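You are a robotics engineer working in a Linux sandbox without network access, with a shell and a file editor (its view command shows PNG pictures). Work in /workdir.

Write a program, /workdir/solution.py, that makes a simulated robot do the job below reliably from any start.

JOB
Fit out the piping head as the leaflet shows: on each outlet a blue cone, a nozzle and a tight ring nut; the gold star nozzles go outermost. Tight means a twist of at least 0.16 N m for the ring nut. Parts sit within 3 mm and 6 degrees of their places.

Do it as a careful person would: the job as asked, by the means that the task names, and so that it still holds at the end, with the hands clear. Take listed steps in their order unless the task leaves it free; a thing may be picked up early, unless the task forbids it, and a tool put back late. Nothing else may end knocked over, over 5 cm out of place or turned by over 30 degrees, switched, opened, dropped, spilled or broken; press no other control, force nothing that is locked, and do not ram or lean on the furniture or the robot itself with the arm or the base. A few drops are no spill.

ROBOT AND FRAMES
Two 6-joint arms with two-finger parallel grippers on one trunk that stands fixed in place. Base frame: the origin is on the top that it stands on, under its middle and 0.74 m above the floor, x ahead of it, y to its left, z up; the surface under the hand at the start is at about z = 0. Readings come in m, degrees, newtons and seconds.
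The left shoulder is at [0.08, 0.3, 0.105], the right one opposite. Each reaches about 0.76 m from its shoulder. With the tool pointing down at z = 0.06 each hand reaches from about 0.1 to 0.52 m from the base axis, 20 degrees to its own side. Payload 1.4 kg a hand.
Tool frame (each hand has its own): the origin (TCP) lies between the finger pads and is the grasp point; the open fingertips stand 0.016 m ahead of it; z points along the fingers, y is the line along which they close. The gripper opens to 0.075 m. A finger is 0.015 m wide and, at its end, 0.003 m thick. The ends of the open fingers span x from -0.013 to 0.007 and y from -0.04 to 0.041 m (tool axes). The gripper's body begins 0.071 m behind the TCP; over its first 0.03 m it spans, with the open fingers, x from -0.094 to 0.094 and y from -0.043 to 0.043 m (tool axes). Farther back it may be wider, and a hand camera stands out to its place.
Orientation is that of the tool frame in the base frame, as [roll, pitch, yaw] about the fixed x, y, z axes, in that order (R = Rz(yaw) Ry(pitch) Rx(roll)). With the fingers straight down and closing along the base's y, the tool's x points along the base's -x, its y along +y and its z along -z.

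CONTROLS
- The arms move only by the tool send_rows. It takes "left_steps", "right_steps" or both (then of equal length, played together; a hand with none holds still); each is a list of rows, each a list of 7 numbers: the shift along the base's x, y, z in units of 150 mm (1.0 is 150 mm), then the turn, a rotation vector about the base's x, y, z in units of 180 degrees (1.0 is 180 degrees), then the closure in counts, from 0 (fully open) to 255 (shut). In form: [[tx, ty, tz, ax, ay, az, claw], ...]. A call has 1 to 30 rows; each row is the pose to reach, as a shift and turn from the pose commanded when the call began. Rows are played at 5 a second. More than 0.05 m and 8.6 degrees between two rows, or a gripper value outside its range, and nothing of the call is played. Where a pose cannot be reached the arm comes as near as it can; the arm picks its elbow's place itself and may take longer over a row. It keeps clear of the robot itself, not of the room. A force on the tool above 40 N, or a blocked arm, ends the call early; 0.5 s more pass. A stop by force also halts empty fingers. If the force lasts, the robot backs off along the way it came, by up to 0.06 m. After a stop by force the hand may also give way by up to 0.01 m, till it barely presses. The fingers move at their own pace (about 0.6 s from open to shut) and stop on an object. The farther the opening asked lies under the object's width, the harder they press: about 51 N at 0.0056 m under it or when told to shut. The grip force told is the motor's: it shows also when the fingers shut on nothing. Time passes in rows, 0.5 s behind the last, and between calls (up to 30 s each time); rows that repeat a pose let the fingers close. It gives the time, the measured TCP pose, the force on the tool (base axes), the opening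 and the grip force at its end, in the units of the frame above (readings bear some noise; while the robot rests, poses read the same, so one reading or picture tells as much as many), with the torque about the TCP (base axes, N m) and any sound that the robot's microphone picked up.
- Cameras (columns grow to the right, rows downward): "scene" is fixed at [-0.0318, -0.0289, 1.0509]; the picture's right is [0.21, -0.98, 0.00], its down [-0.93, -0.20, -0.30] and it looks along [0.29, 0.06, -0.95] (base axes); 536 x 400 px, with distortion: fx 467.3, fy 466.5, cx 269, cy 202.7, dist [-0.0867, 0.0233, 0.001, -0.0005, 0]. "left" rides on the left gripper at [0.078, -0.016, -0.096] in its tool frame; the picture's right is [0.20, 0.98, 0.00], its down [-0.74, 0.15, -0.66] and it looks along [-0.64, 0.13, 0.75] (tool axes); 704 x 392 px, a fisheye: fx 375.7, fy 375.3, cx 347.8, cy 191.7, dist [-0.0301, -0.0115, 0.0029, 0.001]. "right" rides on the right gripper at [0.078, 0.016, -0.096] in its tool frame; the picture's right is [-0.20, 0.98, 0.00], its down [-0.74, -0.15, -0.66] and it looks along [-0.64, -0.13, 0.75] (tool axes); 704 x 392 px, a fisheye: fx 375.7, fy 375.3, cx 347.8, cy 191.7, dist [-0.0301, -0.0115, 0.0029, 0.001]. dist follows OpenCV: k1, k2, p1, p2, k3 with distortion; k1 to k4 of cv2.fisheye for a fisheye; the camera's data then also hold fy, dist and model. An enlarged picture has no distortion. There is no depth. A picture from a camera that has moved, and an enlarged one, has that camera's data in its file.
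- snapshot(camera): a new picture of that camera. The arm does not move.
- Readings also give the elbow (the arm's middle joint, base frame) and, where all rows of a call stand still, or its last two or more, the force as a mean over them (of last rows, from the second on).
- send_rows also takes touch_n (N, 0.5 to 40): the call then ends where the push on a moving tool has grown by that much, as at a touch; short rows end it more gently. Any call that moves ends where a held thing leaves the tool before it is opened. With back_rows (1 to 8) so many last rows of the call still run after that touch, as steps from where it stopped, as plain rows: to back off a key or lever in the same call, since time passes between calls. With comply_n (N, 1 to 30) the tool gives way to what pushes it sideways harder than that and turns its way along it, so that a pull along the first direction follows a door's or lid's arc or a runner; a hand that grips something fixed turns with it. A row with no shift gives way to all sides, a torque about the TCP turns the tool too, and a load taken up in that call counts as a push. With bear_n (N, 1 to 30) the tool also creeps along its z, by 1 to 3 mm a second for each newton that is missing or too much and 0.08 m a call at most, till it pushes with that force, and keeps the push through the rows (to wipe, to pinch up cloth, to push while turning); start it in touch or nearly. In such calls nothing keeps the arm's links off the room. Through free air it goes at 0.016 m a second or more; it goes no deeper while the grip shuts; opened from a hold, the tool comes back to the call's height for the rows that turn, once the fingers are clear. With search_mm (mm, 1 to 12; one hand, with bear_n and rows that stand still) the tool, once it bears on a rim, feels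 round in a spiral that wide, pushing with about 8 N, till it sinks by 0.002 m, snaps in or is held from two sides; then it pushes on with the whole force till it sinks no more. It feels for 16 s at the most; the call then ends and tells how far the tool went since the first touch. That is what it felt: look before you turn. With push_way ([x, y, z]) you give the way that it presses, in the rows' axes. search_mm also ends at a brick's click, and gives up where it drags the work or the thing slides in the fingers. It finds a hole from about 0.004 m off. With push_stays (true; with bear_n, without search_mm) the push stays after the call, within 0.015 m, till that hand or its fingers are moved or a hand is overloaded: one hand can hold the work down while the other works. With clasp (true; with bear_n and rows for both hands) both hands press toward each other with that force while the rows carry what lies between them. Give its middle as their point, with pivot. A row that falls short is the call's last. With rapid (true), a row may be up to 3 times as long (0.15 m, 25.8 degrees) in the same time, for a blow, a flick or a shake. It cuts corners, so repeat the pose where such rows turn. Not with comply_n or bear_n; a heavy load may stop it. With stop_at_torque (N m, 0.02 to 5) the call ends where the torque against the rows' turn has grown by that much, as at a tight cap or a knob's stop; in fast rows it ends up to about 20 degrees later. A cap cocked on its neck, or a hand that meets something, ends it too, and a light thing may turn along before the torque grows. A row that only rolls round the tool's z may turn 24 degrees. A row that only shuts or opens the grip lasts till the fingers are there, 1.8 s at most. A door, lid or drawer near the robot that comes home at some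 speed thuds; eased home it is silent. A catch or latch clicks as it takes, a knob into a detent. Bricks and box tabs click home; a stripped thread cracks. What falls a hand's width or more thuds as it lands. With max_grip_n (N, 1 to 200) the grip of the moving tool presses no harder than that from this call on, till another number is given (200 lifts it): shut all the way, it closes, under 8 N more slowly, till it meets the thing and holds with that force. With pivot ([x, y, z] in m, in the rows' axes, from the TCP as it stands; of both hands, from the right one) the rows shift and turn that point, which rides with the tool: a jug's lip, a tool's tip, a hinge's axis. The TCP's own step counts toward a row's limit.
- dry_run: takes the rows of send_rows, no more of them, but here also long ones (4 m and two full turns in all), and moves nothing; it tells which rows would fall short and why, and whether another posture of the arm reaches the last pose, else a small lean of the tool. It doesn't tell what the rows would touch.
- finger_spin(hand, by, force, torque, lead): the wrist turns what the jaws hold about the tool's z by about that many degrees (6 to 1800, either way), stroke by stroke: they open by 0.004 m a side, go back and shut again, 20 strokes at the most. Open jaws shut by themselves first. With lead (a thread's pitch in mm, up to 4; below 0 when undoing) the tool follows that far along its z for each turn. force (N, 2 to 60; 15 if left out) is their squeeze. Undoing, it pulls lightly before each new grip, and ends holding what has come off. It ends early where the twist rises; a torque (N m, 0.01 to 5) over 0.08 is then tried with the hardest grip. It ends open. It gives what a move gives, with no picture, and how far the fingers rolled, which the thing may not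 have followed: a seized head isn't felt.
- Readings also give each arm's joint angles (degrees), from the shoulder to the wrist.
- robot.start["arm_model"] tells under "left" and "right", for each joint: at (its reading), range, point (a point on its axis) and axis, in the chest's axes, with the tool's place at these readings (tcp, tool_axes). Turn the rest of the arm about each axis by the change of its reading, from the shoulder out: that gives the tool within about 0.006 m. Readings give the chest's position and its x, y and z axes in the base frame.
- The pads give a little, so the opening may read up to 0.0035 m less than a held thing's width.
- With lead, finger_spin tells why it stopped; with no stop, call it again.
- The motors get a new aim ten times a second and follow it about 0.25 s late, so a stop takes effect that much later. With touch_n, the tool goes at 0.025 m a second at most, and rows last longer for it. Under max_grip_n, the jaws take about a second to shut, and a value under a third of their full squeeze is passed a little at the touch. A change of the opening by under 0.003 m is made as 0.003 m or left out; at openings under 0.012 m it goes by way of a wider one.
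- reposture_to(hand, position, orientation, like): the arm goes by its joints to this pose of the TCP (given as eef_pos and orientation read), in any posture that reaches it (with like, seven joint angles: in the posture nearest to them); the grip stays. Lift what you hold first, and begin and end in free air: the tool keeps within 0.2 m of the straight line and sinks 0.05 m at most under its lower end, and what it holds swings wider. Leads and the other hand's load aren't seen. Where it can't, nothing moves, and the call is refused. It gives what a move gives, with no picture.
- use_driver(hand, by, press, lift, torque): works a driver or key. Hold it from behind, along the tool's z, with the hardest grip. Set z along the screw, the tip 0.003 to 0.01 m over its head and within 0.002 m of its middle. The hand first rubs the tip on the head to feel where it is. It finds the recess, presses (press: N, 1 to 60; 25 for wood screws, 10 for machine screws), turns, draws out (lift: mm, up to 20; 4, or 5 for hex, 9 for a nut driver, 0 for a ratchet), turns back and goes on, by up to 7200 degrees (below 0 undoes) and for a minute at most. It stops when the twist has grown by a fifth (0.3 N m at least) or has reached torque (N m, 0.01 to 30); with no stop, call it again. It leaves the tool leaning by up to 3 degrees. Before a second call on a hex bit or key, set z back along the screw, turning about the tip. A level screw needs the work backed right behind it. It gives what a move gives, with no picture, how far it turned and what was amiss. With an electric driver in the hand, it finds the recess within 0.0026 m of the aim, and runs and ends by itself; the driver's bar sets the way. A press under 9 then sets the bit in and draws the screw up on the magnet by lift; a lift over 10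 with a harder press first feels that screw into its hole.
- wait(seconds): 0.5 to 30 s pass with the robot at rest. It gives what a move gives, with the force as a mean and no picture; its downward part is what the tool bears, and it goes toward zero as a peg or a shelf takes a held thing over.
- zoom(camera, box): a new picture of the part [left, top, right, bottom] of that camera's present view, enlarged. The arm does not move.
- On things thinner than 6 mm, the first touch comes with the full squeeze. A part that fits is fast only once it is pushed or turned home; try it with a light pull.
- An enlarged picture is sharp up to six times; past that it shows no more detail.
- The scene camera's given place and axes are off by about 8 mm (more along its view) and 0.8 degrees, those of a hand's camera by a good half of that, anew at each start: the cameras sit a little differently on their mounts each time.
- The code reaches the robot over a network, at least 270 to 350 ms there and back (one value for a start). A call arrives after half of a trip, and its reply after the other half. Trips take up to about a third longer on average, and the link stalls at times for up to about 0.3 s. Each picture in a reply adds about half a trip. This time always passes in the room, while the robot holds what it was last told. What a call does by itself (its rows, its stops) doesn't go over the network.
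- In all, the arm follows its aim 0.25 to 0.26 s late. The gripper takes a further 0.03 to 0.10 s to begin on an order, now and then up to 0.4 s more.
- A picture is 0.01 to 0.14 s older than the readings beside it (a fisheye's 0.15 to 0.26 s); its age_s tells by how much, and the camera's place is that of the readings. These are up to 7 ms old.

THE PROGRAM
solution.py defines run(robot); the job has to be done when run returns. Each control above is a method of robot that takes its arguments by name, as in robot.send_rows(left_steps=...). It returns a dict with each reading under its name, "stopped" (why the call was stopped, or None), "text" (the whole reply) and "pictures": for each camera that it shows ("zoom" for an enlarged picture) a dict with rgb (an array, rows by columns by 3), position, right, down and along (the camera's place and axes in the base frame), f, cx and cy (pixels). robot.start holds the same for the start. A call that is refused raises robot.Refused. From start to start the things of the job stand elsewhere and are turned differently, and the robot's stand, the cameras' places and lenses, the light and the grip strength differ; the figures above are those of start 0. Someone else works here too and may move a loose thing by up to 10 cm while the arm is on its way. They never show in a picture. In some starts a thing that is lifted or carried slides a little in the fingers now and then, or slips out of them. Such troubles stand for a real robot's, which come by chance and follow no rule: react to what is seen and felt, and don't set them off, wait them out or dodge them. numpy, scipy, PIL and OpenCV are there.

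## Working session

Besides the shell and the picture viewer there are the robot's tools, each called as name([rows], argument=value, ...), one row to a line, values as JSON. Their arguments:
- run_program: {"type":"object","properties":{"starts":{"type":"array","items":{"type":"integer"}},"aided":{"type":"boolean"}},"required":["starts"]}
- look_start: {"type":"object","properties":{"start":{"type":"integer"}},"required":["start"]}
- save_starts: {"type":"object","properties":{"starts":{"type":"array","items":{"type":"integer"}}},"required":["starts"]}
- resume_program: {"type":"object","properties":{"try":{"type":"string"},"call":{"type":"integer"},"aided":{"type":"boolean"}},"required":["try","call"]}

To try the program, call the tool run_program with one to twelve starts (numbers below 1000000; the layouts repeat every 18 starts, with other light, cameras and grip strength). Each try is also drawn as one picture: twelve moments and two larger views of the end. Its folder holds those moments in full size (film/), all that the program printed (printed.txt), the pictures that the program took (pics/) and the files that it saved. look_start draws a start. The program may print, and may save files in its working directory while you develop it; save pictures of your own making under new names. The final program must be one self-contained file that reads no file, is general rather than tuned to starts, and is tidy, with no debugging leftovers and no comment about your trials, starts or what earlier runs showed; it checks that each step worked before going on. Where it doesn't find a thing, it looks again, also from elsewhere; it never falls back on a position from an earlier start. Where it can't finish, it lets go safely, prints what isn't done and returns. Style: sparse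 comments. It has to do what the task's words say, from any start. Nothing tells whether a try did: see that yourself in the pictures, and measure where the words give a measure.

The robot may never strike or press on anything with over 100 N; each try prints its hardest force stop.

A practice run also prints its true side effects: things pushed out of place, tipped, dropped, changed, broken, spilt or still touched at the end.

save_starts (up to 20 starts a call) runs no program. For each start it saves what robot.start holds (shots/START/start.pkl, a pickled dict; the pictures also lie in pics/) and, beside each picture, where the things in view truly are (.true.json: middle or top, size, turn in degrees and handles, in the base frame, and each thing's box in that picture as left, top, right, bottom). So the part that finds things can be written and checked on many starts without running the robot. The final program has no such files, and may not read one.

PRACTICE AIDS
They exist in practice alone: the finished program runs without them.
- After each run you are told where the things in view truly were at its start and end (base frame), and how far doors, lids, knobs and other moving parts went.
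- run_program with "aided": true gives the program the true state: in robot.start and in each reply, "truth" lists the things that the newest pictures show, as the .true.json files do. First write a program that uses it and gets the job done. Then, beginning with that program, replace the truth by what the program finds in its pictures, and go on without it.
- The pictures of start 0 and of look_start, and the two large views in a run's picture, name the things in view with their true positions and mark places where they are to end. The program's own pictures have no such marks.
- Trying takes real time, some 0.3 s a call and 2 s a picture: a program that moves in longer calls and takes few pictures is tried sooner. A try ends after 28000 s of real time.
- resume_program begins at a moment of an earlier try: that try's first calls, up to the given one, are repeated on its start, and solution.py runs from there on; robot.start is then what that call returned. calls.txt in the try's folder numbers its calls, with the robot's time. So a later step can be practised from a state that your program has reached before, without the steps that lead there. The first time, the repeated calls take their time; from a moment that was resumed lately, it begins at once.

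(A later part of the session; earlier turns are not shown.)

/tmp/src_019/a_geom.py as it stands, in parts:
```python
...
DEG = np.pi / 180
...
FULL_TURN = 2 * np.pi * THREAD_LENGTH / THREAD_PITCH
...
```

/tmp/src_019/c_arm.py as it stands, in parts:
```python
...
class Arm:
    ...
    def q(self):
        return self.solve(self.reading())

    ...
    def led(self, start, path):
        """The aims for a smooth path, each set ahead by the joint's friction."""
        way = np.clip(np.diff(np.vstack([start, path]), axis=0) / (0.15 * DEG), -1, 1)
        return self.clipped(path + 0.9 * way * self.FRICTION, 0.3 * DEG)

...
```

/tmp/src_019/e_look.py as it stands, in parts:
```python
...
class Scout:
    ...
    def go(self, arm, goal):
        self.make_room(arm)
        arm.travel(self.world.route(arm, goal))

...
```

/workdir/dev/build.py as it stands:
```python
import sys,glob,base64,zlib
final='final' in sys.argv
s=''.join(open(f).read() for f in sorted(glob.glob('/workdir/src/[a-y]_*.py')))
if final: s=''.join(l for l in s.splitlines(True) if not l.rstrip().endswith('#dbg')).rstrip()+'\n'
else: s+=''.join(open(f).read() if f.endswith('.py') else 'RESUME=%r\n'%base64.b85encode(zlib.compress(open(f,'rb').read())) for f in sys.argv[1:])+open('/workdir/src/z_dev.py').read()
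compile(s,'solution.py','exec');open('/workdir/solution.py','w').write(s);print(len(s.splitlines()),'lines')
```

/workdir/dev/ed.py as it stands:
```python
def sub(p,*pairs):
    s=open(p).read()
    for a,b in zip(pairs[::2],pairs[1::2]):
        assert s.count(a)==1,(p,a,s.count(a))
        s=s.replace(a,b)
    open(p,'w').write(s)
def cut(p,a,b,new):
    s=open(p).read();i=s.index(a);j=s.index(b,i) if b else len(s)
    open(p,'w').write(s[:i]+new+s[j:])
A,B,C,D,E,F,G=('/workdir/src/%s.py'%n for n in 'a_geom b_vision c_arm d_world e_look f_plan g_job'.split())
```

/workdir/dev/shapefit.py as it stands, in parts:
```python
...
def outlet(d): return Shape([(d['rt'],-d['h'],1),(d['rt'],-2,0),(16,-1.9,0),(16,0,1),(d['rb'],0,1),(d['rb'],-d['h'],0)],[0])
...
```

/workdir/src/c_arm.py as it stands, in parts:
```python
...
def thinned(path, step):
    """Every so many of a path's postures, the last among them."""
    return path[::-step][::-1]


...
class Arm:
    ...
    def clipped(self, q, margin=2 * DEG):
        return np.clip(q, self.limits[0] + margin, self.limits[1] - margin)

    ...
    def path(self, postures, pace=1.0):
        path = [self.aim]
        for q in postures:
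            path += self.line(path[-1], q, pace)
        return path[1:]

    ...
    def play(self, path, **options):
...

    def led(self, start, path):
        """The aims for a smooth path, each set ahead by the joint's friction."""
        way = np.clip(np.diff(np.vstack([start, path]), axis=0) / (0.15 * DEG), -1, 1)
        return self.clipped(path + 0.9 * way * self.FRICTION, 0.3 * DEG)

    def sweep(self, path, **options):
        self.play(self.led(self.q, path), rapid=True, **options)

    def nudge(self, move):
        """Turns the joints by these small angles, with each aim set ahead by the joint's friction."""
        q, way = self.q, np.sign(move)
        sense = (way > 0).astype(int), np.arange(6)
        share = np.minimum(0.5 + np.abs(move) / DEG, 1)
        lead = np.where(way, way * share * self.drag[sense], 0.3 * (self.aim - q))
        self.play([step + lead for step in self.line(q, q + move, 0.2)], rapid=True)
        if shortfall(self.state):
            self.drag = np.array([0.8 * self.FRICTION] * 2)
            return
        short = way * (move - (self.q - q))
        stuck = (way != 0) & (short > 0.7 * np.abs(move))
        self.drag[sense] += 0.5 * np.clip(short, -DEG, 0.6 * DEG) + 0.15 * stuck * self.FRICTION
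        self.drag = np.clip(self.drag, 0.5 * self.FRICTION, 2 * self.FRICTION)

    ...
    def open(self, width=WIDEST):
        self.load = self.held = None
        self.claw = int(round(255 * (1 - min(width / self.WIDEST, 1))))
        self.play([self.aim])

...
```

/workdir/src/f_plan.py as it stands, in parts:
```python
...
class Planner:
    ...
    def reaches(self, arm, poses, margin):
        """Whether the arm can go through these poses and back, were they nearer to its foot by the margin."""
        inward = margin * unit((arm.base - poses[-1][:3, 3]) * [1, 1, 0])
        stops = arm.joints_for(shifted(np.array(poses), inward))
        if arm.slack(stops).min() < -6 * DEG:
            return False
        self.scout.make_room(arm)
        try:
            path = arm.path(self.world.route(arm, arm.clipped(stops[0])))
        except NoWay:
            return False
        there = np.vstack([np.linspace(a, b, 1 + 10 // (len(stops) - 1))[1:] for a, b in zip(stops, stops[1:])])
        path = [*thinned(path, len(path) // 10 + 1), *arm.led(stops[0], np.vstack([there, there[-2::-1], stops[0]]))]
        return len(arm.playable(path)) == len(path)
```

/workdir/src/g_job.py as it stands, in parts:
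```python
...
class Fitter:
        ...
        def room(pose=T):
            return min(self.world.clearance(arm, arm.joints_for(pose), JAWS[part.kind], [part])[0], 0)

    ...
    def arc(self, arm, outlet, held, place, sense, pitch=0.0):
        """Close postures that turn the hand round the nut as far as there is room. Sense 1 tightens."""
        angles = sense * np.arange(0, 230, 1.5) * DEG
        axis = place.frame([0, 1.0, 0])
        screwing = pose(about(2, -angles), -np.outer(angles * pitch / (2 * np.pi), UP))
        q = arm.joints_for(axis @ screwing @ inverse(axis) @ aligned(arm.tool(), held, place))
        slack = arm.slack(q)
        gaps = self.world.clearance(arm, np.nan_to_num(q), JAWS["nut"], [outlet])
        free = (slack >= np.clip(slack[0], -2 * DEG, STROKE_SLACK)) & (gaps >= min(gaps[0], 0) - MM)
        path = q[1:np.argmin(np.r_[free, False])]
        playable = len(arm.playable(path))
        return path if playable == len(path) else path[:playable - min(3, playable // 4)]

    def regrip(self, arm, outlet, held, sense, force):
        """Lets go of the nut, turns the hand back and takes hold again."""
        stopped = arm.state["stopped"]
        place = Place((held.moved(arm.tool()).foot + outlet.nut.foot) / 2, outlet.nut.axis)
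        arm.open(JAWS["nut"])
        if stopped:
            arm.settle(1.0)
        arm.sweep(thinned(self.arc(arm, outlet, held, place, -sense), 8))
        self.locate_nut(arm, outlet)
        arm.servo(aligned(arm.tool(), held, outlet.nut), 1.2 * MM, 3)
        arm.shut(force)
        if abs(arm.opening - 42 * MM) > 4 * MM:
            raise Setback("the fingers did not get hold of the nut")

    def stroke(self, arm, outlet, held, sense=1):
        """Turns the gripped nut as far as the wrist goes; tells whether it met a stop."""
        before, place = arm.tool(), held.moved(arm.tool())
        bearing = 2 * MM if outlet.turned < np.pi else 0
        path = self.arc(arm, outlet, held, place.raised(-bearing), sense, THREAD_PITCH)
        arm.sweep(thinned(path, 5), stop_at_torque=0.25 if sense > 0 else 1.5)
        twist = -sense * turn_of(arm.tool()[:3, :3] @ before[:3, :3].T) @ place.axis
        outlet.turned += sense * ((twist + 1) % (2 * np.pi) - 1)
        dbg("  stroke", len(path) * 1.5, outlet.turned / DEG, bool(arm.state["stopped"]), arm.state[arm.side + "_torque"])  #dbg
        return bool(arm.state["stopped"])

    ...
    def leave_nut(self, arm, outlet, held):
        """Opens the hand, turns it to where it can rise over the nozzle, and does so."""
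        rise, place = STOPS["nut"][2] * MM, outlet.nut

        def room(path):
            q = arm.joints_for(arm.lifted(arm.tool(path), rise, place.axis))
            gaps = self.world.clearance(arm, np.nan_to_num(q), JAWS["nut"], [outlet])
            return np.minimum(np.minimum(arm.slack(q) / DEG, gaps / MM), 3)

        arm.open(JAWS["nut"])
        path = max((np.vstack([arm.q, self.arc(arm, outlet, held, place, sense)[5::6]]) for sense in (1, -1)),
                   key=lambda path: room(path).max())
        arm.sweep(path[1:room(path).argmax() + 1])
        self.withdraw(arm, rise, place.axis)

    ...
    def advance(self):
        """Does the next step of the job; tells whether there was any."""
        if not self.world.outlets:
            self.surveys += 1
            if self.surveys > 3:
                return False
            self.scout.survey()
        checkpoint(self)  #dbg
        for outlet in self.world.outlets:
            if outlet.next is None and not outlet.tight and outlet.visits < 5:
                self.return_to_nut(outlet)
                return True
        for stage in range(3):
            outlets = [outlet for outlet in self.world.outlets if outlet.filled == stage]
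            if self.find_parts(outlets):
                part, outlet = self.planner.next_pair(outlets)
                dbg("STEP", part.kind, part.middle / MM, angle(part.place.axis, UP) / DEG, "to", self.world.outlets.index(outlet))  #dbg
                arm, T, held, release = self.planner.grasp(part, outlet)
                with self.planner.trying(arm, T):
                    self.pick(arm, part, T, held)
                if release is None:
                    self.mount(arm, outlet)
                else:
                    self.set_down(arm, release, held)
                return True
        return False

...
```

```bash
cd /workdir && python3 - <<'E'
exec(open('dev/ed.py').read())
cut(C,"    def led(self, start, path):","    def nudge(",'''    def led(self, path, least=0.15 * DEG):
        """The aims that take the arm along a smooth path from its first posture, each set ahead by the friction."""
        way = np.clip(np.diff(path, axis=0) / least, -1, 1)
        return self.clipped(path[1:] + 0.9 * way * self.FRICTION, 0.3 * DEG)

    def merging(self, path):
        """Aims that ease from the present one into a path of close postures, as far as the robot would go."""
        for steps in (5, 15):
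            aims = self.led(path, 0.03 * DEG)
            fade = np.clip(1 - np.arange(1, len(path)) / steps, 0, 1)[:, None]
            aims += fade * (self.aim - path[:1] + path[1:2] - aims[:1])
            count = len(self.playable(aims))
            if count >= min(steps, len(aims)):
                break
        return aims if count == len(aims) else aims[:count - min(3, count // 4)]

''')
sub(F,"*arm.led(stops[0], np.vstack([there, there[-2::-1], stops[0]]))]","*arm.led(np.vstack([stops[0], there, there[-2::-1], stops[0]]))]")
sub(G,'''"""Close postures that turn the hand round''','''"""Close aims that turn the hand round''',
"""        path = q[1:np.argmin(np.r_[free, False])]
        playable = len(arm.playable(path))
        return path if playable == len(path) else path[:playable - min(3, playable // 4)]
""","""        return arm.merging(q[:np.argmin(np.r_[free, False])])
""",
"arm.sweep(thinned(self.arc(arm, outlet, held, place, -sense), 8))","arm.play(thinned(self.arc(arm, outlet, held, place, -sense), 8), rapid=True)",
"arm.sweep(thinned(path, 5), stop_at_torque","arm.play(thinned(path, 5), rapid=True, stop_at_torque",
"arm.sweep(path[1:room(path).argmax() + 1])","arm.play(path[1:room(path).argmax() + 1], rapid=True)",
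"and not outlet.tight and outlet.visits < 5:","and not outlet.tight and outlet.visits < 8 and outlet.turned < 4 * FULL_TURN:")
E
grep -n "sweep" src/*.py; python3 dev/build.py && cat dev/plan.py
```

```text
2125 lines
# offline planner check on the true layouts
exec(open('dev/lib.py').read())
LOG=[]
def dbg(*a): LOG.append(a)
def build(s):
    class Rb:
        start=pickle.load(open(f'shots/{s}/start.pkl','rb'))
        def dry_run(**k): return {'text':''}
    F=Fitter(Rb); F.scout.make_room=id; W=F.world; rng=np.random.default_rng(s)
    for t in truth(s):
        c=np.array(t['centre']); yaw=t['yaw']*DEG; tilt=t['tilt']*DEG
        if t['name'] in NAMES:
            k=NAMES[t['name']]; ax=about(2,rng.uniform(0,6.3))@about(1,tilt)@UP; W.things.append(Thing(k,Place(c-SHAPES[k].middle*ax,ax)))
        elif t['name']=='nozzle board': W.board=pose(about(2,yaw+np.pi/2),np.r_[c[:2],0])
        elif t['name']=='piping head':
            R=about(2,yaw)@about(0,tilt); W.head=pose(R,c+R[:,2]*.024)
            W.outlets=[Outlet(n) for n in NOZZLES]
            for i,o in enumerate(W.outlets): o.place=Place(carry(W.head,np.array([(i-1.5)*.07,0,0])),R[:,2])
    return F
if __name__=='__main__':
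  for s in map(int,sys.argv[1:]):
    F=build(s);W=F.world;out=[];t0=time.time()
    for stage in range(3):
        for _ in range(14):
            O=[o for o in W.outlets if o.filled==stage]
            if not any(W.loose(o.next) for o in O): break
            part,o=F.planner.next_pair(O)
            try: arm,T,held,rel=F.planner.grasp(part,o)
            except Setback as e: out.append(f'FAIL {part.kind}{np.round(part.middle,3)}');W.things.remove(part);o.filled+=1;continue
            p=[l for l in LOG if l[0]=='plan'][-1]
            if rel is None: W.things.remove(part);arm.load,arm.held=part,held;F.planner.approach(arm,o,part.kind,held);arm.load=None;o.filled+=1;out.append(f'{part.kind[0]}{arm.side[0].upper()}{p[3]:.0f}({p[5]:.1f}+{p[7]:.1f})')
            else:
                pl=held.moved(rel);tl=round(angle(pl.axis,UP)/DEG);rest=RELEASES[part.kind][tl];ax=about(2,np.arctan2(pl.axis[1],pl.axis[0]))@about(1,rest*DEG)@UP;sh=SHAPES[part.kind]
                part.place=Place(np.r_[pl.at(sh.middle)[:2],BOARD_TOP+sh.rest_height(rest*DEG)]-sh.middle*ax,ax);out.append(f'[{part.kind[0]}{arm.side[0].upper()}{p[3]:.0f}({p[5]:.1f}+{p[9]:.1f})>{tl}]')
    print(s,' '.join(out),f'{time.time()-t0:.0f}s',flush=True)
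```

```bash
cd /workdir && (timeout 560 python3 dev/plan.py 1 4 6 8 17 > /tmp/p1.txt 2>&1 & timeout 560 python3 dev/plan.py 11 14 15 9 7 > /tmp/p2.txt 2>&1; wait); cat /tmp/p1.txt /tmp/p2.txt | cut -c1-420
```

```text
1 cL6(0.1+0.1) cR6(0.1+0.1) cL6(0.1+0.1) cR-42(2.0+2.2) sL6(0.2+0.1) pR6(0.2+0.1) pL6(0.1+0.2) sR12(0.2+0.2) nR12(1.0+1.4) nL12(1.0+1.4) nL12(1.0+1.4) nR12(1.0+1.5) 33s
4 cL6(0.2+0.1) cR6(0.1+0.1) [cL90(1.8+7.6)>55] cR18(0.7+0.4) [cL84(3.4+7.4)>55] cL18(0.7+0.4) sL6(0.2+0.1) sL6(0.1+0.1) pL6(0.1+0.1) pR12(0.2+0.2) nL12(1.0+1.4) nL12(1.0+1.5) nL12(1.0+1.5) nR12(1.5+1.4) 67s
6 cR6(0.1+0.2) cR6(0.1+0.2) cL6(0.1+0.2) [cR120(4.5+9.8)>66] cL-12(1.1+0.4) sL6(0.1+0.2) sR12(0.2+0.2) pL18(0.3+0.4) pR24(0.4+0.6) nR12(1.0+1.5) nL12(1.0+1.6) nR12(1.0+1.5) nL12(1.0+1.5) 47s
8 cR6(0.1+0.1) cL6(0.1+0.1) cR6(0.6+0.1) [cL-90(0.6+7.5)>55] cR-18(0.6+0.7) sL6(0.1+0.1) pR6(0.1+0.1) pL12(0.3+0.2) sR18(0.4+0.4) nR12(1.0+1.4) nL12(1.0+1.4) nR12(1.0+1.4) nL12(1.0+1.4) 48s
17 cR0(0.1+0.2) cR-6(0.1+0.6) cL6(0.1+0.4) cR18(0.3+0.7) pR6(0.2+0.3) sL6(0.1+0.5) sR0(0.2+0.6) pL18(0.2+0.9) nR12(1.0+1.7) nL18(1.0+2.8) nR0(1.1+8.3) nR-18(1.3+10.8) 25s
11 cR6(0.2+0.1) cR6(0.1+0.1) cL6(0.2+0.1) [cL102(0.8+7.8)>55] cR24(0.8+0.7) pR6(0.1+0.1) pR12(0.2+0.2) sL12(0.2+0.2) sL18(0.2+0.5) nR12(1.0+1.4) nR12(1.0+1.4) nL12(1.0+1.5) nR12(1.1+1.4) 43s
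14 cR6(0.1+0.1) cR6(0.2+0.1) [cL-66(1.1+6.9)>55] cL-12(0.8+0.4) sR6(0.1+0.1) pR12(0.2+0.2) sR12(0.2+0.2) nR12(1.0+1.4) nL12(1.0+1.4) nL12(1.0+1.5) 37s
15 cR6(0.1+0.1) [cR-72(0.9+6.8)>55] cR18(0.7+0.4) [cL-78(0.8+6.9)>55] cL18(0.7+0.4) sL6(0.2+0.1) sR12(0.2+0.2) pR12(0.4+0.2) nR12(1.0+1.4) nL12(1.0+1.4) nL12(1.5+1.5) 48s
9 cL6(0.2+0.1) cR6(0.1+0.1) cR6(0.1+0.1) cL6(0.1+0.1) pR6(0.1+0.1) sL6(0.1+0.1) pR12(0.2+0.2) sL18(0.2+0.5) nR12(1.0+1.4) nR12(1.0+1.4) nL12(1.0+1.4) nR12(1.4+1.4) 28s
7 cL0(0.1+0.1) cR6(0.1+0.2) cL0(0.1+0.1) cR6(0.1+0.2) sL0(0.1+0.1) sR6(0.1+0.2) pR6(0.1+0.2) pL6(0.3+0.1) nR12(1.0+1.5) nL12(1.0+1.4) nL12(1.0+1.5) nR12(1.0+1.5) 32s
```

```bash
cd /workdir && python3 dev/build.py && cp solution.py /tmp/sol_020.py && rm -rf /tmp/src_020 && cp -r src /tmp/src_020; df -h . | tail -1
```

```text
2125 lines
/dev/vda        252G  5.7G   76G   8% /
```

run_program(starts=[107,125,143,60,78,94,112,62,68,105,61,65])

```text
start 107: the program ran to its end; ended at 1831 s after 1211 calls; force stops 0; side effects: none; picture: runs/020_start107/film.png
truly, at the start (base frame, m): piping head middle [0.184, -0.202, 0.035], turned -91.0 degrees; blue cone middle [0.21, 0.168, 0.027], turned -150.0 degrees; star nozzle middle [0.388, 0.113, 0.035], turned 93.0 degrees; blue cone middle [0.223, 0.279, 0.027], turned -33.0 degrees; plain nozzle middle [0.475, -0.24, 0.035], turned 92.0 degrees; blue cone middle [0.274, -0.134, 0.027], turned -111.0 degrees; plain nozzle middle [0.462, 0.082, 0.035], turned 93.0 degrees; blue cone middle [0.304, -0.271, 0.027], turned 114.0 degrees; star nozzle middle [0.336, -0.071, 0.035], turned -176.0 degrees; ring nut middle [0.343, 0.295, 0.021], turned 111.0 degrees; ring nut middle [0.33, 0.027, 0.021],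 turned 15.0 degrees; ring nut middle [0.465, -0.13, 0.021], turned -99.0 degrees; ring nut middle [0.411, -0.359, 0.021], turned -55.0 degrees; nozzle board middle [0.343, -0.066, 0.011], turned -90.0 degrees; piping head leaflet middle [0.616, -0.002, 0.133], turned -90.0 degrees
truly, at the end (base frame, m): piping head middle [0.178, -0.202, 0.033], turned -90.0 degrees; star nozzle middle [0.167, -0.097, 0.081], turned -25.0 degrees; plain nozzle middle [0.166, -0.237, 0.081], turned 83.0 degrees; plain nozzle middle [0.166, -0.167, 0.081], turned -15.0 degrees; blue cone middle [0.171, -0.308, 0.061], turned 62.0 degrees; star nozzle middle [0.166, -0.307, 0.081], turned 103.0 degrees; ring nut middle [0.173, -0.167, 0.056], turned -15.0 degrees; ring nut middle [0.173, -0.097, 0.056], turned -11.0 degrees; ring nut middle [0.173, -0.307, 0.056], turned 38.0 degrees; ring nut middle [0.173, -0.237, 0.056], turned -46.0 degrees
Setback: the left arm stopped: it does not follow its aim
Setback: the right hand cannot get a nut onto an outlet with this grip
Setback: the right arm stopped: stopped in row 3 (right hand): the held thing left the tool; the commanded pose is now the measured one
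All four outlets are fitted and their nuts are tight.

start 125: the program ran to its end; ended at 1970 s after 1186 calls; force stops 0; side effects: none; picture: runs/020_start125/film.png
truly, at the start (base frame, m): piping head middle [0.184, -0.202, 0.035], turned -91.0 degrees; blue cone middle [0.21, 0.168, 0.027], turned -150.0 degrees; star nozzle middle [0.388, 0.113, 0.035], turned 93.0 degrees; blue cone middle [0.223, 0.279, 0.027], turned -33.0 degrees; plain nozzle middle [0.475, -0.24, 0.035], turned 92.0 degrees; blue cone middle [0.274, -0.134, 0.027], turned -111.0 degrees; plain nozzle middle [0.462, 0.082, 0.035], turned 93.0 degrees; blue cone middle [0.304, -0.271, 0.027], turned 114.0 degrees; star nozzle middle [0.336, -0.071, 0.035], turned -176.0 degrees; ring nut middle [0.343, 0.295, 0.021], turned 111.0 degrees; ring nut middle [0.33, 0.027, 0.021], turned 15.0 degrees; ring nut middle [0.465, -0.13, 0.021], turned -99.0 degrees; ring nut middle [0.411, -0.359, 0.021], turned -55.0 degrees; nozzle board middle [0.343, -0.066, 0.011], turned -90.0 degrees; piping head leaflet middle [0.616, -0.002, 0.133], turned -90.0 degrees
truly, at the end (base frame, m): piping head middle [0.179, -0.202, 0.033], turned -90.0 degrees; star nozzle middle [0.167, -0.097, 0.081], turned -32.0 degrees; plain nozzle middle [0.166, -0.237, 0.081], turned 83.0 degrees; plain nozzle middle [0.167, -0.167, 0.081], turned -8.0 degrees; blue cone middle [0.171, -0.307, 0.061], turned 61.0 degrees; star nozzle middle [0.166, -0.307, 0.081], turned -110.0 degrees; ring nut middle [0.173, -0.167, 0.056], turned 14.0 degrees; ring nut middle [0.174, -0.097, 0.056], turned -13.0 degrees; ring nut middle [0.173, -0.307, 0.056], turned -38.0 degrees; ring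 nut middle [0.173, -0.237, 0.056], turned -45.0 degrees
Setback: a star is not where it was seen
Setback: the fingers did not get hold of the nut
All four outlets are fitted and their nuts are tight.

start 143: the program ran to its end; ended at 1944 s after 1227 calls; force stops 0; side effects: none; picture: runs/020_start143/film.png
truly, at the start (base frame, m): piping head middle [0.184, -0.202, 0.035], turned -91.0 degrees; blue cone middle [0.21, 0.168, 0.027], turned -150.0 degrees; star nozzle middle [0.388, 0.113, 0.035], turned 93.0 degrees; blue cone middle [0.223, 0.279, 0.027], turned -33.0 degrees; plain nozzle middle [0.475, -0.24, 0.035], turned 92.0 degrees; blue cone middle [0.274, -0.134, 0.027], turned -111.0 degrees; plain nozzle middle [0.462, 0.082, 0.035], turned 93.0 degrees; blue cone middle [0.304, -0.271, 0.027], turned 114.0 degrees; star nozzle middle [0.336, -0.071, 0.035], turned -176.0 degrees; ring nut middle [0.343, 0.295, 0.021], turned 111.0 degrees; ring nut middle [0.33, 0.027, 0.021], turned 15.0 degrees; ring nut middle [0.465, -0.13, 0.021], turned -99.0 degrees; ring nut middle [0.411, -0.359, 0.021], turned -55.0 degrees; nozzle board middle [0.343, -0.066, 0.011], turned -90.0 degrees; piping head leaflet middle [0.616, -0.002, 0.133], turned -90.0 degrees
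truly, at the end (base frame, m): piping head middle [0.179, -0.202, 0.033], turned -90.0 degrees; star nozzle middle [0.166, -0.097, 0.081], turned 100.0 degrees; plain nozzle middle [0.166, -0.237, 0.081], turned 81.0 degrees; plain nozzle middle [0.167, -0.167, 0.081], turned -11.0 degrees; blue cone middle [0.171, -0.307, 0.061], turned 53.0 degrees; star nozzle middle [0.166, -0.307, 0.081], turned 102.0 degrees; ring nut middle [0.173, -0.167, 0.056], turned 43.0 degrees; ring nut middle [0.174, -0.097, 0.056], turned -20.0 degrees; ring nut middle [0.173, -0.237, 0.056], turned -118.0 degrees; ring nut middle [0.173, -0.307, 0.056], turned 24.0 degrees
Setback: a nut is not where it was seen
All four outlets are fitted and their nuts are tight.

start 60: the program ran to its end; ended at 1454 s after 871 calls; force stops 0; side effects: none; picture: runs/020_start60/film.png
truly, at the start (base frame, m): piping head middle [0.172, 0.011, 0.034], turned 103.0 degrees; blue cone middle [0.269, 0.296, 0.027], turned -16.0 degrees; star nozzle middle [0.333, 0.031, 0.035], turned -173.0 degrees; blue cone middle [0.14, 0.21, 0.013], turned -116.0 degrees; plain nozzle middle [0.482, 0.066, 0.035], turned 149.0 degrees; blue cone middle [0.299, -0.091, 0.027], turned 146.0 degrees; plain nozzle middle [0.479, 0.009, 0.035], turned 40.0 degrees; blue cone middle [0.286, -0.149, 0.027], turned -177.0 degrees; star nozzle middle [0.325, 0.155, 0.035], turned -107.0 degrees; ring nut middle [0.334, 0.354, 0.021], turned -148.0 degrees; ring nut middle [0.39, 0.09, 0.021], turned 105.0 degrees; ring nut middle [0.417, -0.09, 0.021], turned 147.0 degrees; ring nut middle [0.417, -0.306, 0.021], turned 11.0 degrees; nozzle board middle [0.335, -0.007, 0.011],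 turned -91.0 degrees; piping head leaflet middle [0.615, 0.03, 0.133], turned -90.0 degrees
truly, at the end (base frame, m): piping head middle [0.17, 0.01, 0.034], turned 102.0 degrees; star nozzle middle [0.185, -0.092, 0.086], turned 164.0 degrees; plain nozzle middle [0.17, -0.024, 0.084], turned 69.0 degrees; plain nozzle middle [0.156, 0.044, 0.082], turned 140.0 degrees; blue cone middle [0.189, -0.093, 0.065], turned -166.0 degrees; star nozzle middle [0.14, 0.112, 0.08], turned -118.0 degrees; ring nut middle [0.144, 0.113, 0.055], turned 125.0 degrees; ring nut middle [0.159, 0.045, 0.057], turned 75.0 degrees; ring nut middle [0.174, -0.024, 0.059], turned -157.0 degrees; ring nut middle [0.189, -0.092, 0.061], turned 79.0 degrees
Setback: the left arm stopped: stopped in row 2 (left hand): the held thing left the tool; the commanded pose is now the measured one
Setback: a cone is not where it was seen
All four outlets are fitted and their nuts are tight.

start 78: the program ran to its end; ended at 1387 s after 808 calls; force stops 0; side effects: none; picture: runs/020_start78/film.png
truly, at the start (base frame, m): piping head middle [0.172, 0.011, 0.034], turned 103.0 degrees; blue cone middle [0.269, 0.296, 0.027], turned -16.0 degrees; star nozzle middle [0.333, 0.031, 0.035], turned -173.0 degrees; blue cone middle [0.14, 0.21, 0.013], turned -116.0 degrees; plain nozzle middle [0.482, 0.066, 0.035], turned 149.0 degrees; blue cone middle [0.299, -0.091, 0.027], turned 146.0 degrees; plain nozzle middle [0.479, 0.009, 0.035], turned 40.0 degrees; blue cone middle [0.286, -0.149, 0.027], turned -177.0 degrees; star nozzle middle [0.325, 0.155, 0.035], turned -107.0 degrees; ring nut middle [0.334, 0.354, 0.021], turned -148.0 degrees; ring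 nut middle [0.39, 0.09, 0.021], turned 105.0 degrees; ring nut middle [0.417, -0.09, 0.021], turned 147.0 degrees; ring nut middle [0.417, -0.306, 0.021], turned 11.0 degrees; nozzle board middle [0.335, -0.007, 0.011], turned -91.0 degrees; piping head leaflet middle [0.615, 0.03, 0.133], turned -90.0 degrees
truly, at the end (base frame, m): piping head middle [0.17, 0.01, 0.034], turned 102.0 degrees; star nozzle middle [0.185, -0.092, 0.086], turned 166.0 degrees; plain nozzle middle [0.17, -0.023, 0.084], turned 46.0 degrees; plain nozzle middle [0.154, 0.045, 0.082], turned 134.0 degrees; star nozzle middle [0.14, 0.113, 0.08], turned -118.0 degrees; ring nut middle [0.144, 0.113, 0.055], turned 141.0 degrees; ring nut middle [0.159, 0.045, 0.057], turned 74.0 degrees; ring nut middle [0.174, -0.024, 0.059], turned -177.0 degrees; ring nut middle [0.189, -0.092, 0.061], turned 36.0 degrees
All four outlets are fitted and their nuts are tight.

start 94: the program ran to its end; ended at 2161 s after 1067 calls; force stops 0; side effects: none; picture: runs/020_start94/film.png
truly, at the start (base frame, m): piping head middle [0.226, 0.101, 0.036], turned -90.0 degrees; star nozzle middle [0.367, 0.048, 0.035], turned -178.0 degrees; blue cone middle [0.102, 0.419, 0.013], turned 33.0 degrees; plain nozzle middle [0.393, -0.084, 0.035], turned -28.0 degrees; blue cone middle [0.153, 0.025, 0.027], turned 15.0 degrees; plain nozzle middle [0.398, 0.287, 0.035], turned -9.0 degrees; blue cone middle [0.251, -0.206, 0.027], turned -108.0 degrees; star nozzle middle [0.425, 0.235, 0.035], turned 124.0 degrees; ring nut middle [0.369, 0.384, 0.021], turned -80.0 degrees; ring nut middle [0.349, 0.178, 0.021], turned 39.0 degrees; ring nut middle [0.315, 0.013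, 0.021], turned -3.0 degrees; ring nut middle [0.343, -0.3, 0.017], turned -33.0 degrees; nozzle board middle [0.301, 0.101, 0.011], turned -90.0 degrees; piping head leaflet middle [0.565, 0.08, 0.133], turned -90.0 degrees
truly, at the end (base frame, m): piping head middle [0.226, 0.101, 0.036], turned -90.0 degrees; star nozzle middle [0.226, -0.004, 0.086], turned 136.0 degrees; plain nozzle middle [0.079, 0.063, 0.011], turned -83.0 degrees; blue cone middle [0.055, 0.026, 0.015], turned 135.0 degrees; plain nozzle middle [0.226, 0.135, 0.086], turned -58.0 degrees; star nozzle middle [0.226, 0.206, 0.086], turned 101.0 degrees; ring nut middle [0.226, 0.206, 0.06], turned -172.0 degrees; ring nut middle [0.226, 0.136, 0.06], turned 2.0 degrees; ring nut middle [0.191, 0.44, 0.021], turned -106.0 degrees; ring nut middle [0.226, -0.004, 0.06], turned 119.0 degrees
Setback: a nut is not to be seen on its outlet
Setback: a nut is not where it was seen
Setback: a nut is not where it was seen
Setback: a cone no longer sits on its outlet
Not done: outlet 3 lacks: cone, plain, nut

start 112: the program ran to its end; ended at 2499 s after 1151 calls; force stops 0; side effects: none; picture: runs/020_start112/film.png
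truly, at the start (base frame, m): piping head middle [0.226, 0.101, 0.036], turned -90.0 degrees; blue cone middle [0.115, 0.358, 0.013], turned -150.0 degrees; star nozzle middle [0.367, 0.048, 0.035], turned -178.0 degrees; blue cone middle [0.102, 0.419, 0.013], turned 33.0 degrees; plain nozzle middle [0.393, -0.084, 0.035], turned -28.0 degrees; blue cone middle [0.153, 0.025, 0.027], turned 15.0 degrees; plain nozzle middle [0.398, 0.287, 0.035], turned -9.0 degrees; blue cone middle [0.251, -0.206, 0.027], turned -108.0 degrees; star nozzle middle [0.425, 0.235, 0.035], turned 124.0 degrees; ring nut middle [0.369, 0.384, 0.021], turned -80.0 degrees; ring nut middle [0.349, 0.178, 0.021], turned 39.0 degrees; ring nut middle [0.315, 0.013, 0.021], turned -3.0 degrees; ring nut middle [0.343, -0.3, 0.017], turned -33.0 degrees; nozzle board middle [0.301, 0.101, 0.011], turned -90.0 degrees; piping head leaflet middle [0.565, 0.08, 0.133], turned -90.0 degrees
truly, at the end (base frame, m): piping head middle [0.226, 0.101, 0.036], turned -90.0 degrees; blue cone middle [-0.021, 0.191, 0.015], turned -108.0 degrees; star nozzle middle [0.226, -0.005, 0.086], turned 140.0 degrees; plain nozzle middle [0.226, 0.065, 0.086], turned 20.0 degrees; plain nozzle middle [0.163, 0.092, 0.033], turned -101.0 degrees; star nozzle middle [0.227, 0.206, 0.086], turned 106.0 degrees; ring nut middle [0.226, 0.206, 0.06], turned -125.0 degrees; ring nut middle [0.172, 0.092, 0.025], turned -78.0 degrees; ring nut middle [0.226, 0.066, 0.06], turned 7.0 degrees; ring nut middle [0.226, -0.004, 0.06], turned 38.0 degrees
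Setback: a nut is not to be seen on its outlet
Setback: a nut is not where it was seen
Setback: no way to grasp a nut was found
Setback: a nut is not where it was seen
Setback: a nut is not where it was seen
Not done: outlet 2 lacks: nut

start 62: the program ran to its end; ended at 1378 s after 838 calls; force stops 0; side effects: none; picture: runs/020_start62/film.png
truly, at the start (base frame, m): piping head middle [0.254, -0.013, 0.036], turned -88.0 degrees; blue cone middle [0.287, 0.288, 0.027], turned -164.0 degrees; star nozzle middle [0.357, 0.055, 0.035], turned 14.0 degrees; blue cone middle [0.171, -0.123, 0.015], turned 138.0 degrees; plain nozzle middle [0.394, -0.187, 0.035], turned -16.0 degrees; blue cone middle [0.272, -0.227, 0.027], turned -88.0 degrees; plain nozzle middle [0.466, 0.074, 0.035], turned 165.0 degrees; blue cone middle [0.13, -0.125, 0.014], turned 151.0 degrees; star nozzle middle [0.478, -0.034, 0.035], turned 177.0 degrees; ring nut middle [0.367, 0.369, 0.021], turned 118.0 degrees; ring nut middle [0.322, 0.205, 0.021], turned 173.0 degrees; ring nut middle [0.37, -0.056, 0.021], turned -50.0 degrees; ring nut middle [0.402, -0.287, 0.021], turned -13.0 degrees; nozzle board middle [0.329, -0.01, 0.011], turned -88.0 degrees; piping head leaflet middle [0.61, -0.009, 0.133], turned -89.0 degrees
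truly, at the end (base frame, m): piping head middle [0.254, -0.012, 0.036], turned -88.0 degrees; star nozzle middle [0.25, 0.093, 0.086], turned 7.0 degrees; plain nozzle middle [0.255, -0.047, 0.086], turned 27.0 degrees; plain nozzle middle [0.253, 0.023, 0.086], turned 127.0 degrees; star nozzle middle [0.258, -0.117, 0.086], turned -169.0 degrees; ring nut middle [0.25, 0.093, 0.06], turned 41.0 degrees; ring nut middle [0.253, 0.023, 0.06], turned 126.0 degrees; ring nut middle [0.255, -0.047, 0.06], turned -43.0 degrees; ring nut middle [0.258, -0.117, 0.06], turned 52.0 degrees
All four outlets are fitted and their nuts are tight.

start 68: the program ran to its end; ended at 1373 s after 809 calls; force stops 0; side effects: none; picture: runs/020_start68/film.png
truly, at the start (base frame, m): piping head middle [0.21, -0.02, 0.036], turned -90.0 degrees; star nozzle middle [0.345, -0.142, 0.035], turned 172.0 degrees; blue cone middle [0.087, 0.072, 0.013], turned -103.0 degrees; plain nozzle middle [0.402, -0.014, 0.035], turned -41.0 degrees; blue cone middle [0.2, -0.309, 0.027], turned 37.0 degrees; plain nozzle middle [0.38, 0.094, 0.035], turned 122.0 degrees; blue cone middle [0.111, -0.152, 0.015], turned 166.0 degrees; star nozzle middle [0.299, -0.203, 0.035], turned -35.0 degrees; ring nut middle [0.28, 0.286, 0.021], turned -139.0 degrees; ring nut middle [0.415, 0.172, 0.021], turned -154.0 degrees; ring nut middle [0.369, -0.24, 0.021], turned -111.0 degrees; ring nut middle [0.3, -0.402, 0.021], turned -159.0 degrees; piping head leaflet middle [0.56, -0.053, 0.133], turned -90.0 degrees; nozzle board middle [0.285, -0.02, 0.011], turned -90.0 degrees
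truly, at the end (base frame, m): piping head middle [0.211, -0.019, 0.036], turned -90.0 degrees; plain nozzle middle [0.211, -0.054, 0.086], turned -6.0 degrees; plain nozzle middle [0.211, 0.015, 0.086], turned 96.0 degrees; star nozzle middle [0.21, -0.124, 0.086], turned -11.0 degrees; ring nut middle [0.211, 0.086, 0.06], turned 151.0 degrees; ring nut middle [0.211, 0.016, 0.06], turned 151.0 degrees; ring nut middle [0.211, -0.054, 0.06], turned -45.0 degrees; ring nut middle [0.21, -0.124, 0.06], turned -47.0 degrees
All four outlets are fitted and their nuts are tight.

start 105: the program ran to its end; ended at 1450 s after 873 calls; force stops 0; side effects: none; picture: runs/020_start105/film.png
truly, at the start (base frame, m): piping head middle [0.26, -0.02, 0.036], turned -90.0 degrees; blue cone middle [0.168, 0.25, 0.015], turned -69.0 degrees; star nozzle middle [0.481, -0.135, 0.035], turned -54.0 degrees; blue cone middle [0.144, 0.034, 0.013], turned -142.0 degrees; plain nozzle middle [0.475, -0.073, 0.035], turned 8.0 degrees; blue cone middle [0.262, -0.263, 0.027], turned -123.0 degrees; plain nozzle middle [0.414, -0.174, 0.035], turned 74.0 degrees; blue cone middle [0.138, -0.106, 0.013], turned -154.0 degrees; star nozzle middle [0.387, 0.073, 0.035], turned -55.0 degrees; ring nut middle [0.371, 0.317, 0.021], turned -177.0 degrees; ring nut middle [0.454, 0.015, 0.021], turned 17.0 degrees; ring nut middle [0.351, -0.174, 0.021], turned 147.0 degrees; ring nut middle [0.406, -0.327, 0.021], turned -86.0 degrees; nozzle board middle [0.335, -0.02, 0.011], turned -90.0 degrees; piping head leaflet middle [0.62, -0.04, 0.133], turned -91.0 degrees
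truly, at the end (base frame, m): piping head middle [0.26, -0.02, 0.036], turned -90.0 degrees; star nozzle middle [0.259, -0.125, 0.086], turned -39.0 degrees; plain nozzle middle [0.259, 0.016, 0.086], turned 38.0 degrees; plain nozzle middle [0.26, -0.054, 0.086], turned 94.0 degrees; star nozzle middle [0.261, 0.085, 0.086], turned -65.0 degrees; ring nut middle [0.26, 0.085, 0.06], turned 116.0 degrees; ring nut middle [0.26, 0.015, 0.06], turned -12.0 degrees; ring nut middle [0.26, -0.055, 0.06], turned -153.0 degrees; ring nut middle [0.26, -0.125, 0.06], turned 4.0 degrees
All four outlets are fitted and their nuts are tight.

start 61: the program ran to its end; ended at 1458 s after 850 calls; force stops 0; side effects: none; picture: runs/020_start61/film.png
truly, at the start (base frame, m): piping head middle [0.172, -0.04, 0.035], turned -113.0 degrees; blue cone middle [0.221, 0.291, 0.027], turned 42.0 degrees; star nozzle middle [0.343, -0.155, 0.035], turned -144.0 degrees; blue cone middle [0.189, 0.223, 0.027], turned -55.0 degrees; plain nozzle middle [0.378, -0.212, 0.035], turned -11.0 degrees; blue cone middle [0.267, -0.244, 0.027], turned -90.0 degrees; plain nozzle middle [0.466, 0.17, 0.035], turned 47.0 degrees; blue cone middle [0.298, -0.317, 0.027], turned 134.0 degrees; star nozzle middle [0.33, 0.164, 0.035], turned 12.0 degrees; ring nut middle [0.396, 0.347, 0.021], turned 69.0 degrees; ring nut middle [0.469, 0.084, 0.021], turned -12.0 degrees; ring nut middle [0.352, 0.018, 0.021], turned 0.0 degrees; ring nut middle [0.444, -0.313, 0.021], turned -129.0 degrees; nozzle board middle [0.334, -0.029, 0.011], turned -90.0 degrees; piping head leaflet middle [0.613, -0.015, 0.133], turned -90.0 degrees
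truly, at the end (base frame, m): piping head middle [0.17, -0.04, 0.035], turned -112.0 degrees; star nozzle middle [0.124, -0.137, 0.08], turned -120.0 degrees; plain nozzle middle [0.15, -0.072, 0.082], turned -17.0 degrees; plain nozzle middle [0.177, -0.007, 0.085], turned 12.0 degrees; star nozzle middle [0.204, 0.057, 0.088], turned 4.0 degrees; ring nut middle [0.207, 0.057, 0.063], turned 7.0 degrees; ring nut middle [0.127, -0.137, 0.054], turned -42.0 degrees; ring nut middle [0.154, -0.072, 0.057], turned -18.0 degrees; ring nut middle [0.18, -0.008, 0.06], turned -114.0 degrees
Setback: a nut is not where it was seen
All four outlets are fitted and their nuts are tight.

start 65: the program ran to its end; ended at 1536 s after 866 calls; force stops 0; side effects: none; picture: runs/020_start65/film.png
truly, at the start (base frame, m): piping head middle [0.26, -0.02, 0.036], turned -90.0 degrees; blue cone middle [0.154, 0.314, 0.013], turned 29.0 degrees; star nozzle middle [0.468, 0.148, 0.035], turned -107.0 degrees; blue cone middle [0.166, 0.184, 0.015], turned -13.0 degrees; plain nozzle middle [0.337, -0.086, 0.035], turned 13.0 degrees; blue cone middle [0.271, -0.347, 0.027], turned -68.0 degrees; plain nozzle middle [0.389, -0.026, 0.035], turned 36.0 degrees; blue cone middle [0.187, -0.053, 0.027], turned 166.0 degrees; star nozzle middle [0.451, 0.076, 0.035], turned 90.0 degrees; ring nut middle [0.311, 0.329, 0.021], turned -163.0 degrees; ring nut middle [0.47, -0.068, 0.021], turned 88.0 degrees; ring nut middle [0.472, -0.229, 0.021], turned 150.0 degrees; ring nut middle [0.349, -0.379, 0.021], turned -49.0 degrees; nozzle board middle [0.335, -0.02, 0.011], turned -90.0 degrees; piping head leaflet middle [0.615, -0.02, 0.133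], turned -90.0 degrees
truly, at the end (base frame, m): piping head middle [0.259, -0.019, 0.036], turned -90.0 degrees; star nozzle middle [0.259, 0.085, 0.086], turned -139.0 degrees; plain nozzle middle [0.259, -0.054, 0.086], turned 67.0 degrees; plain nozzle middle [0.259, 0.016, 0.086], turned 13.0 degrees; star nozzle middle [0.259, -0.125, 0.086], turned 56.0 degrees; ring nut middle [0.259, 0.086, 0.06], turned 122.0 degrees; ring nut middle [0.259, 0.016, 0.06], turned 90.0 degrees; ring nut middle [0.259, -0.054, 0.06], turned -153.0 degrees; ring nut middle [0.259, -0.124, 0.06], turned -38.0 degrees
Setback: a plain is not where it was seen
All four outlets are fitted and their nuts are tight.
```

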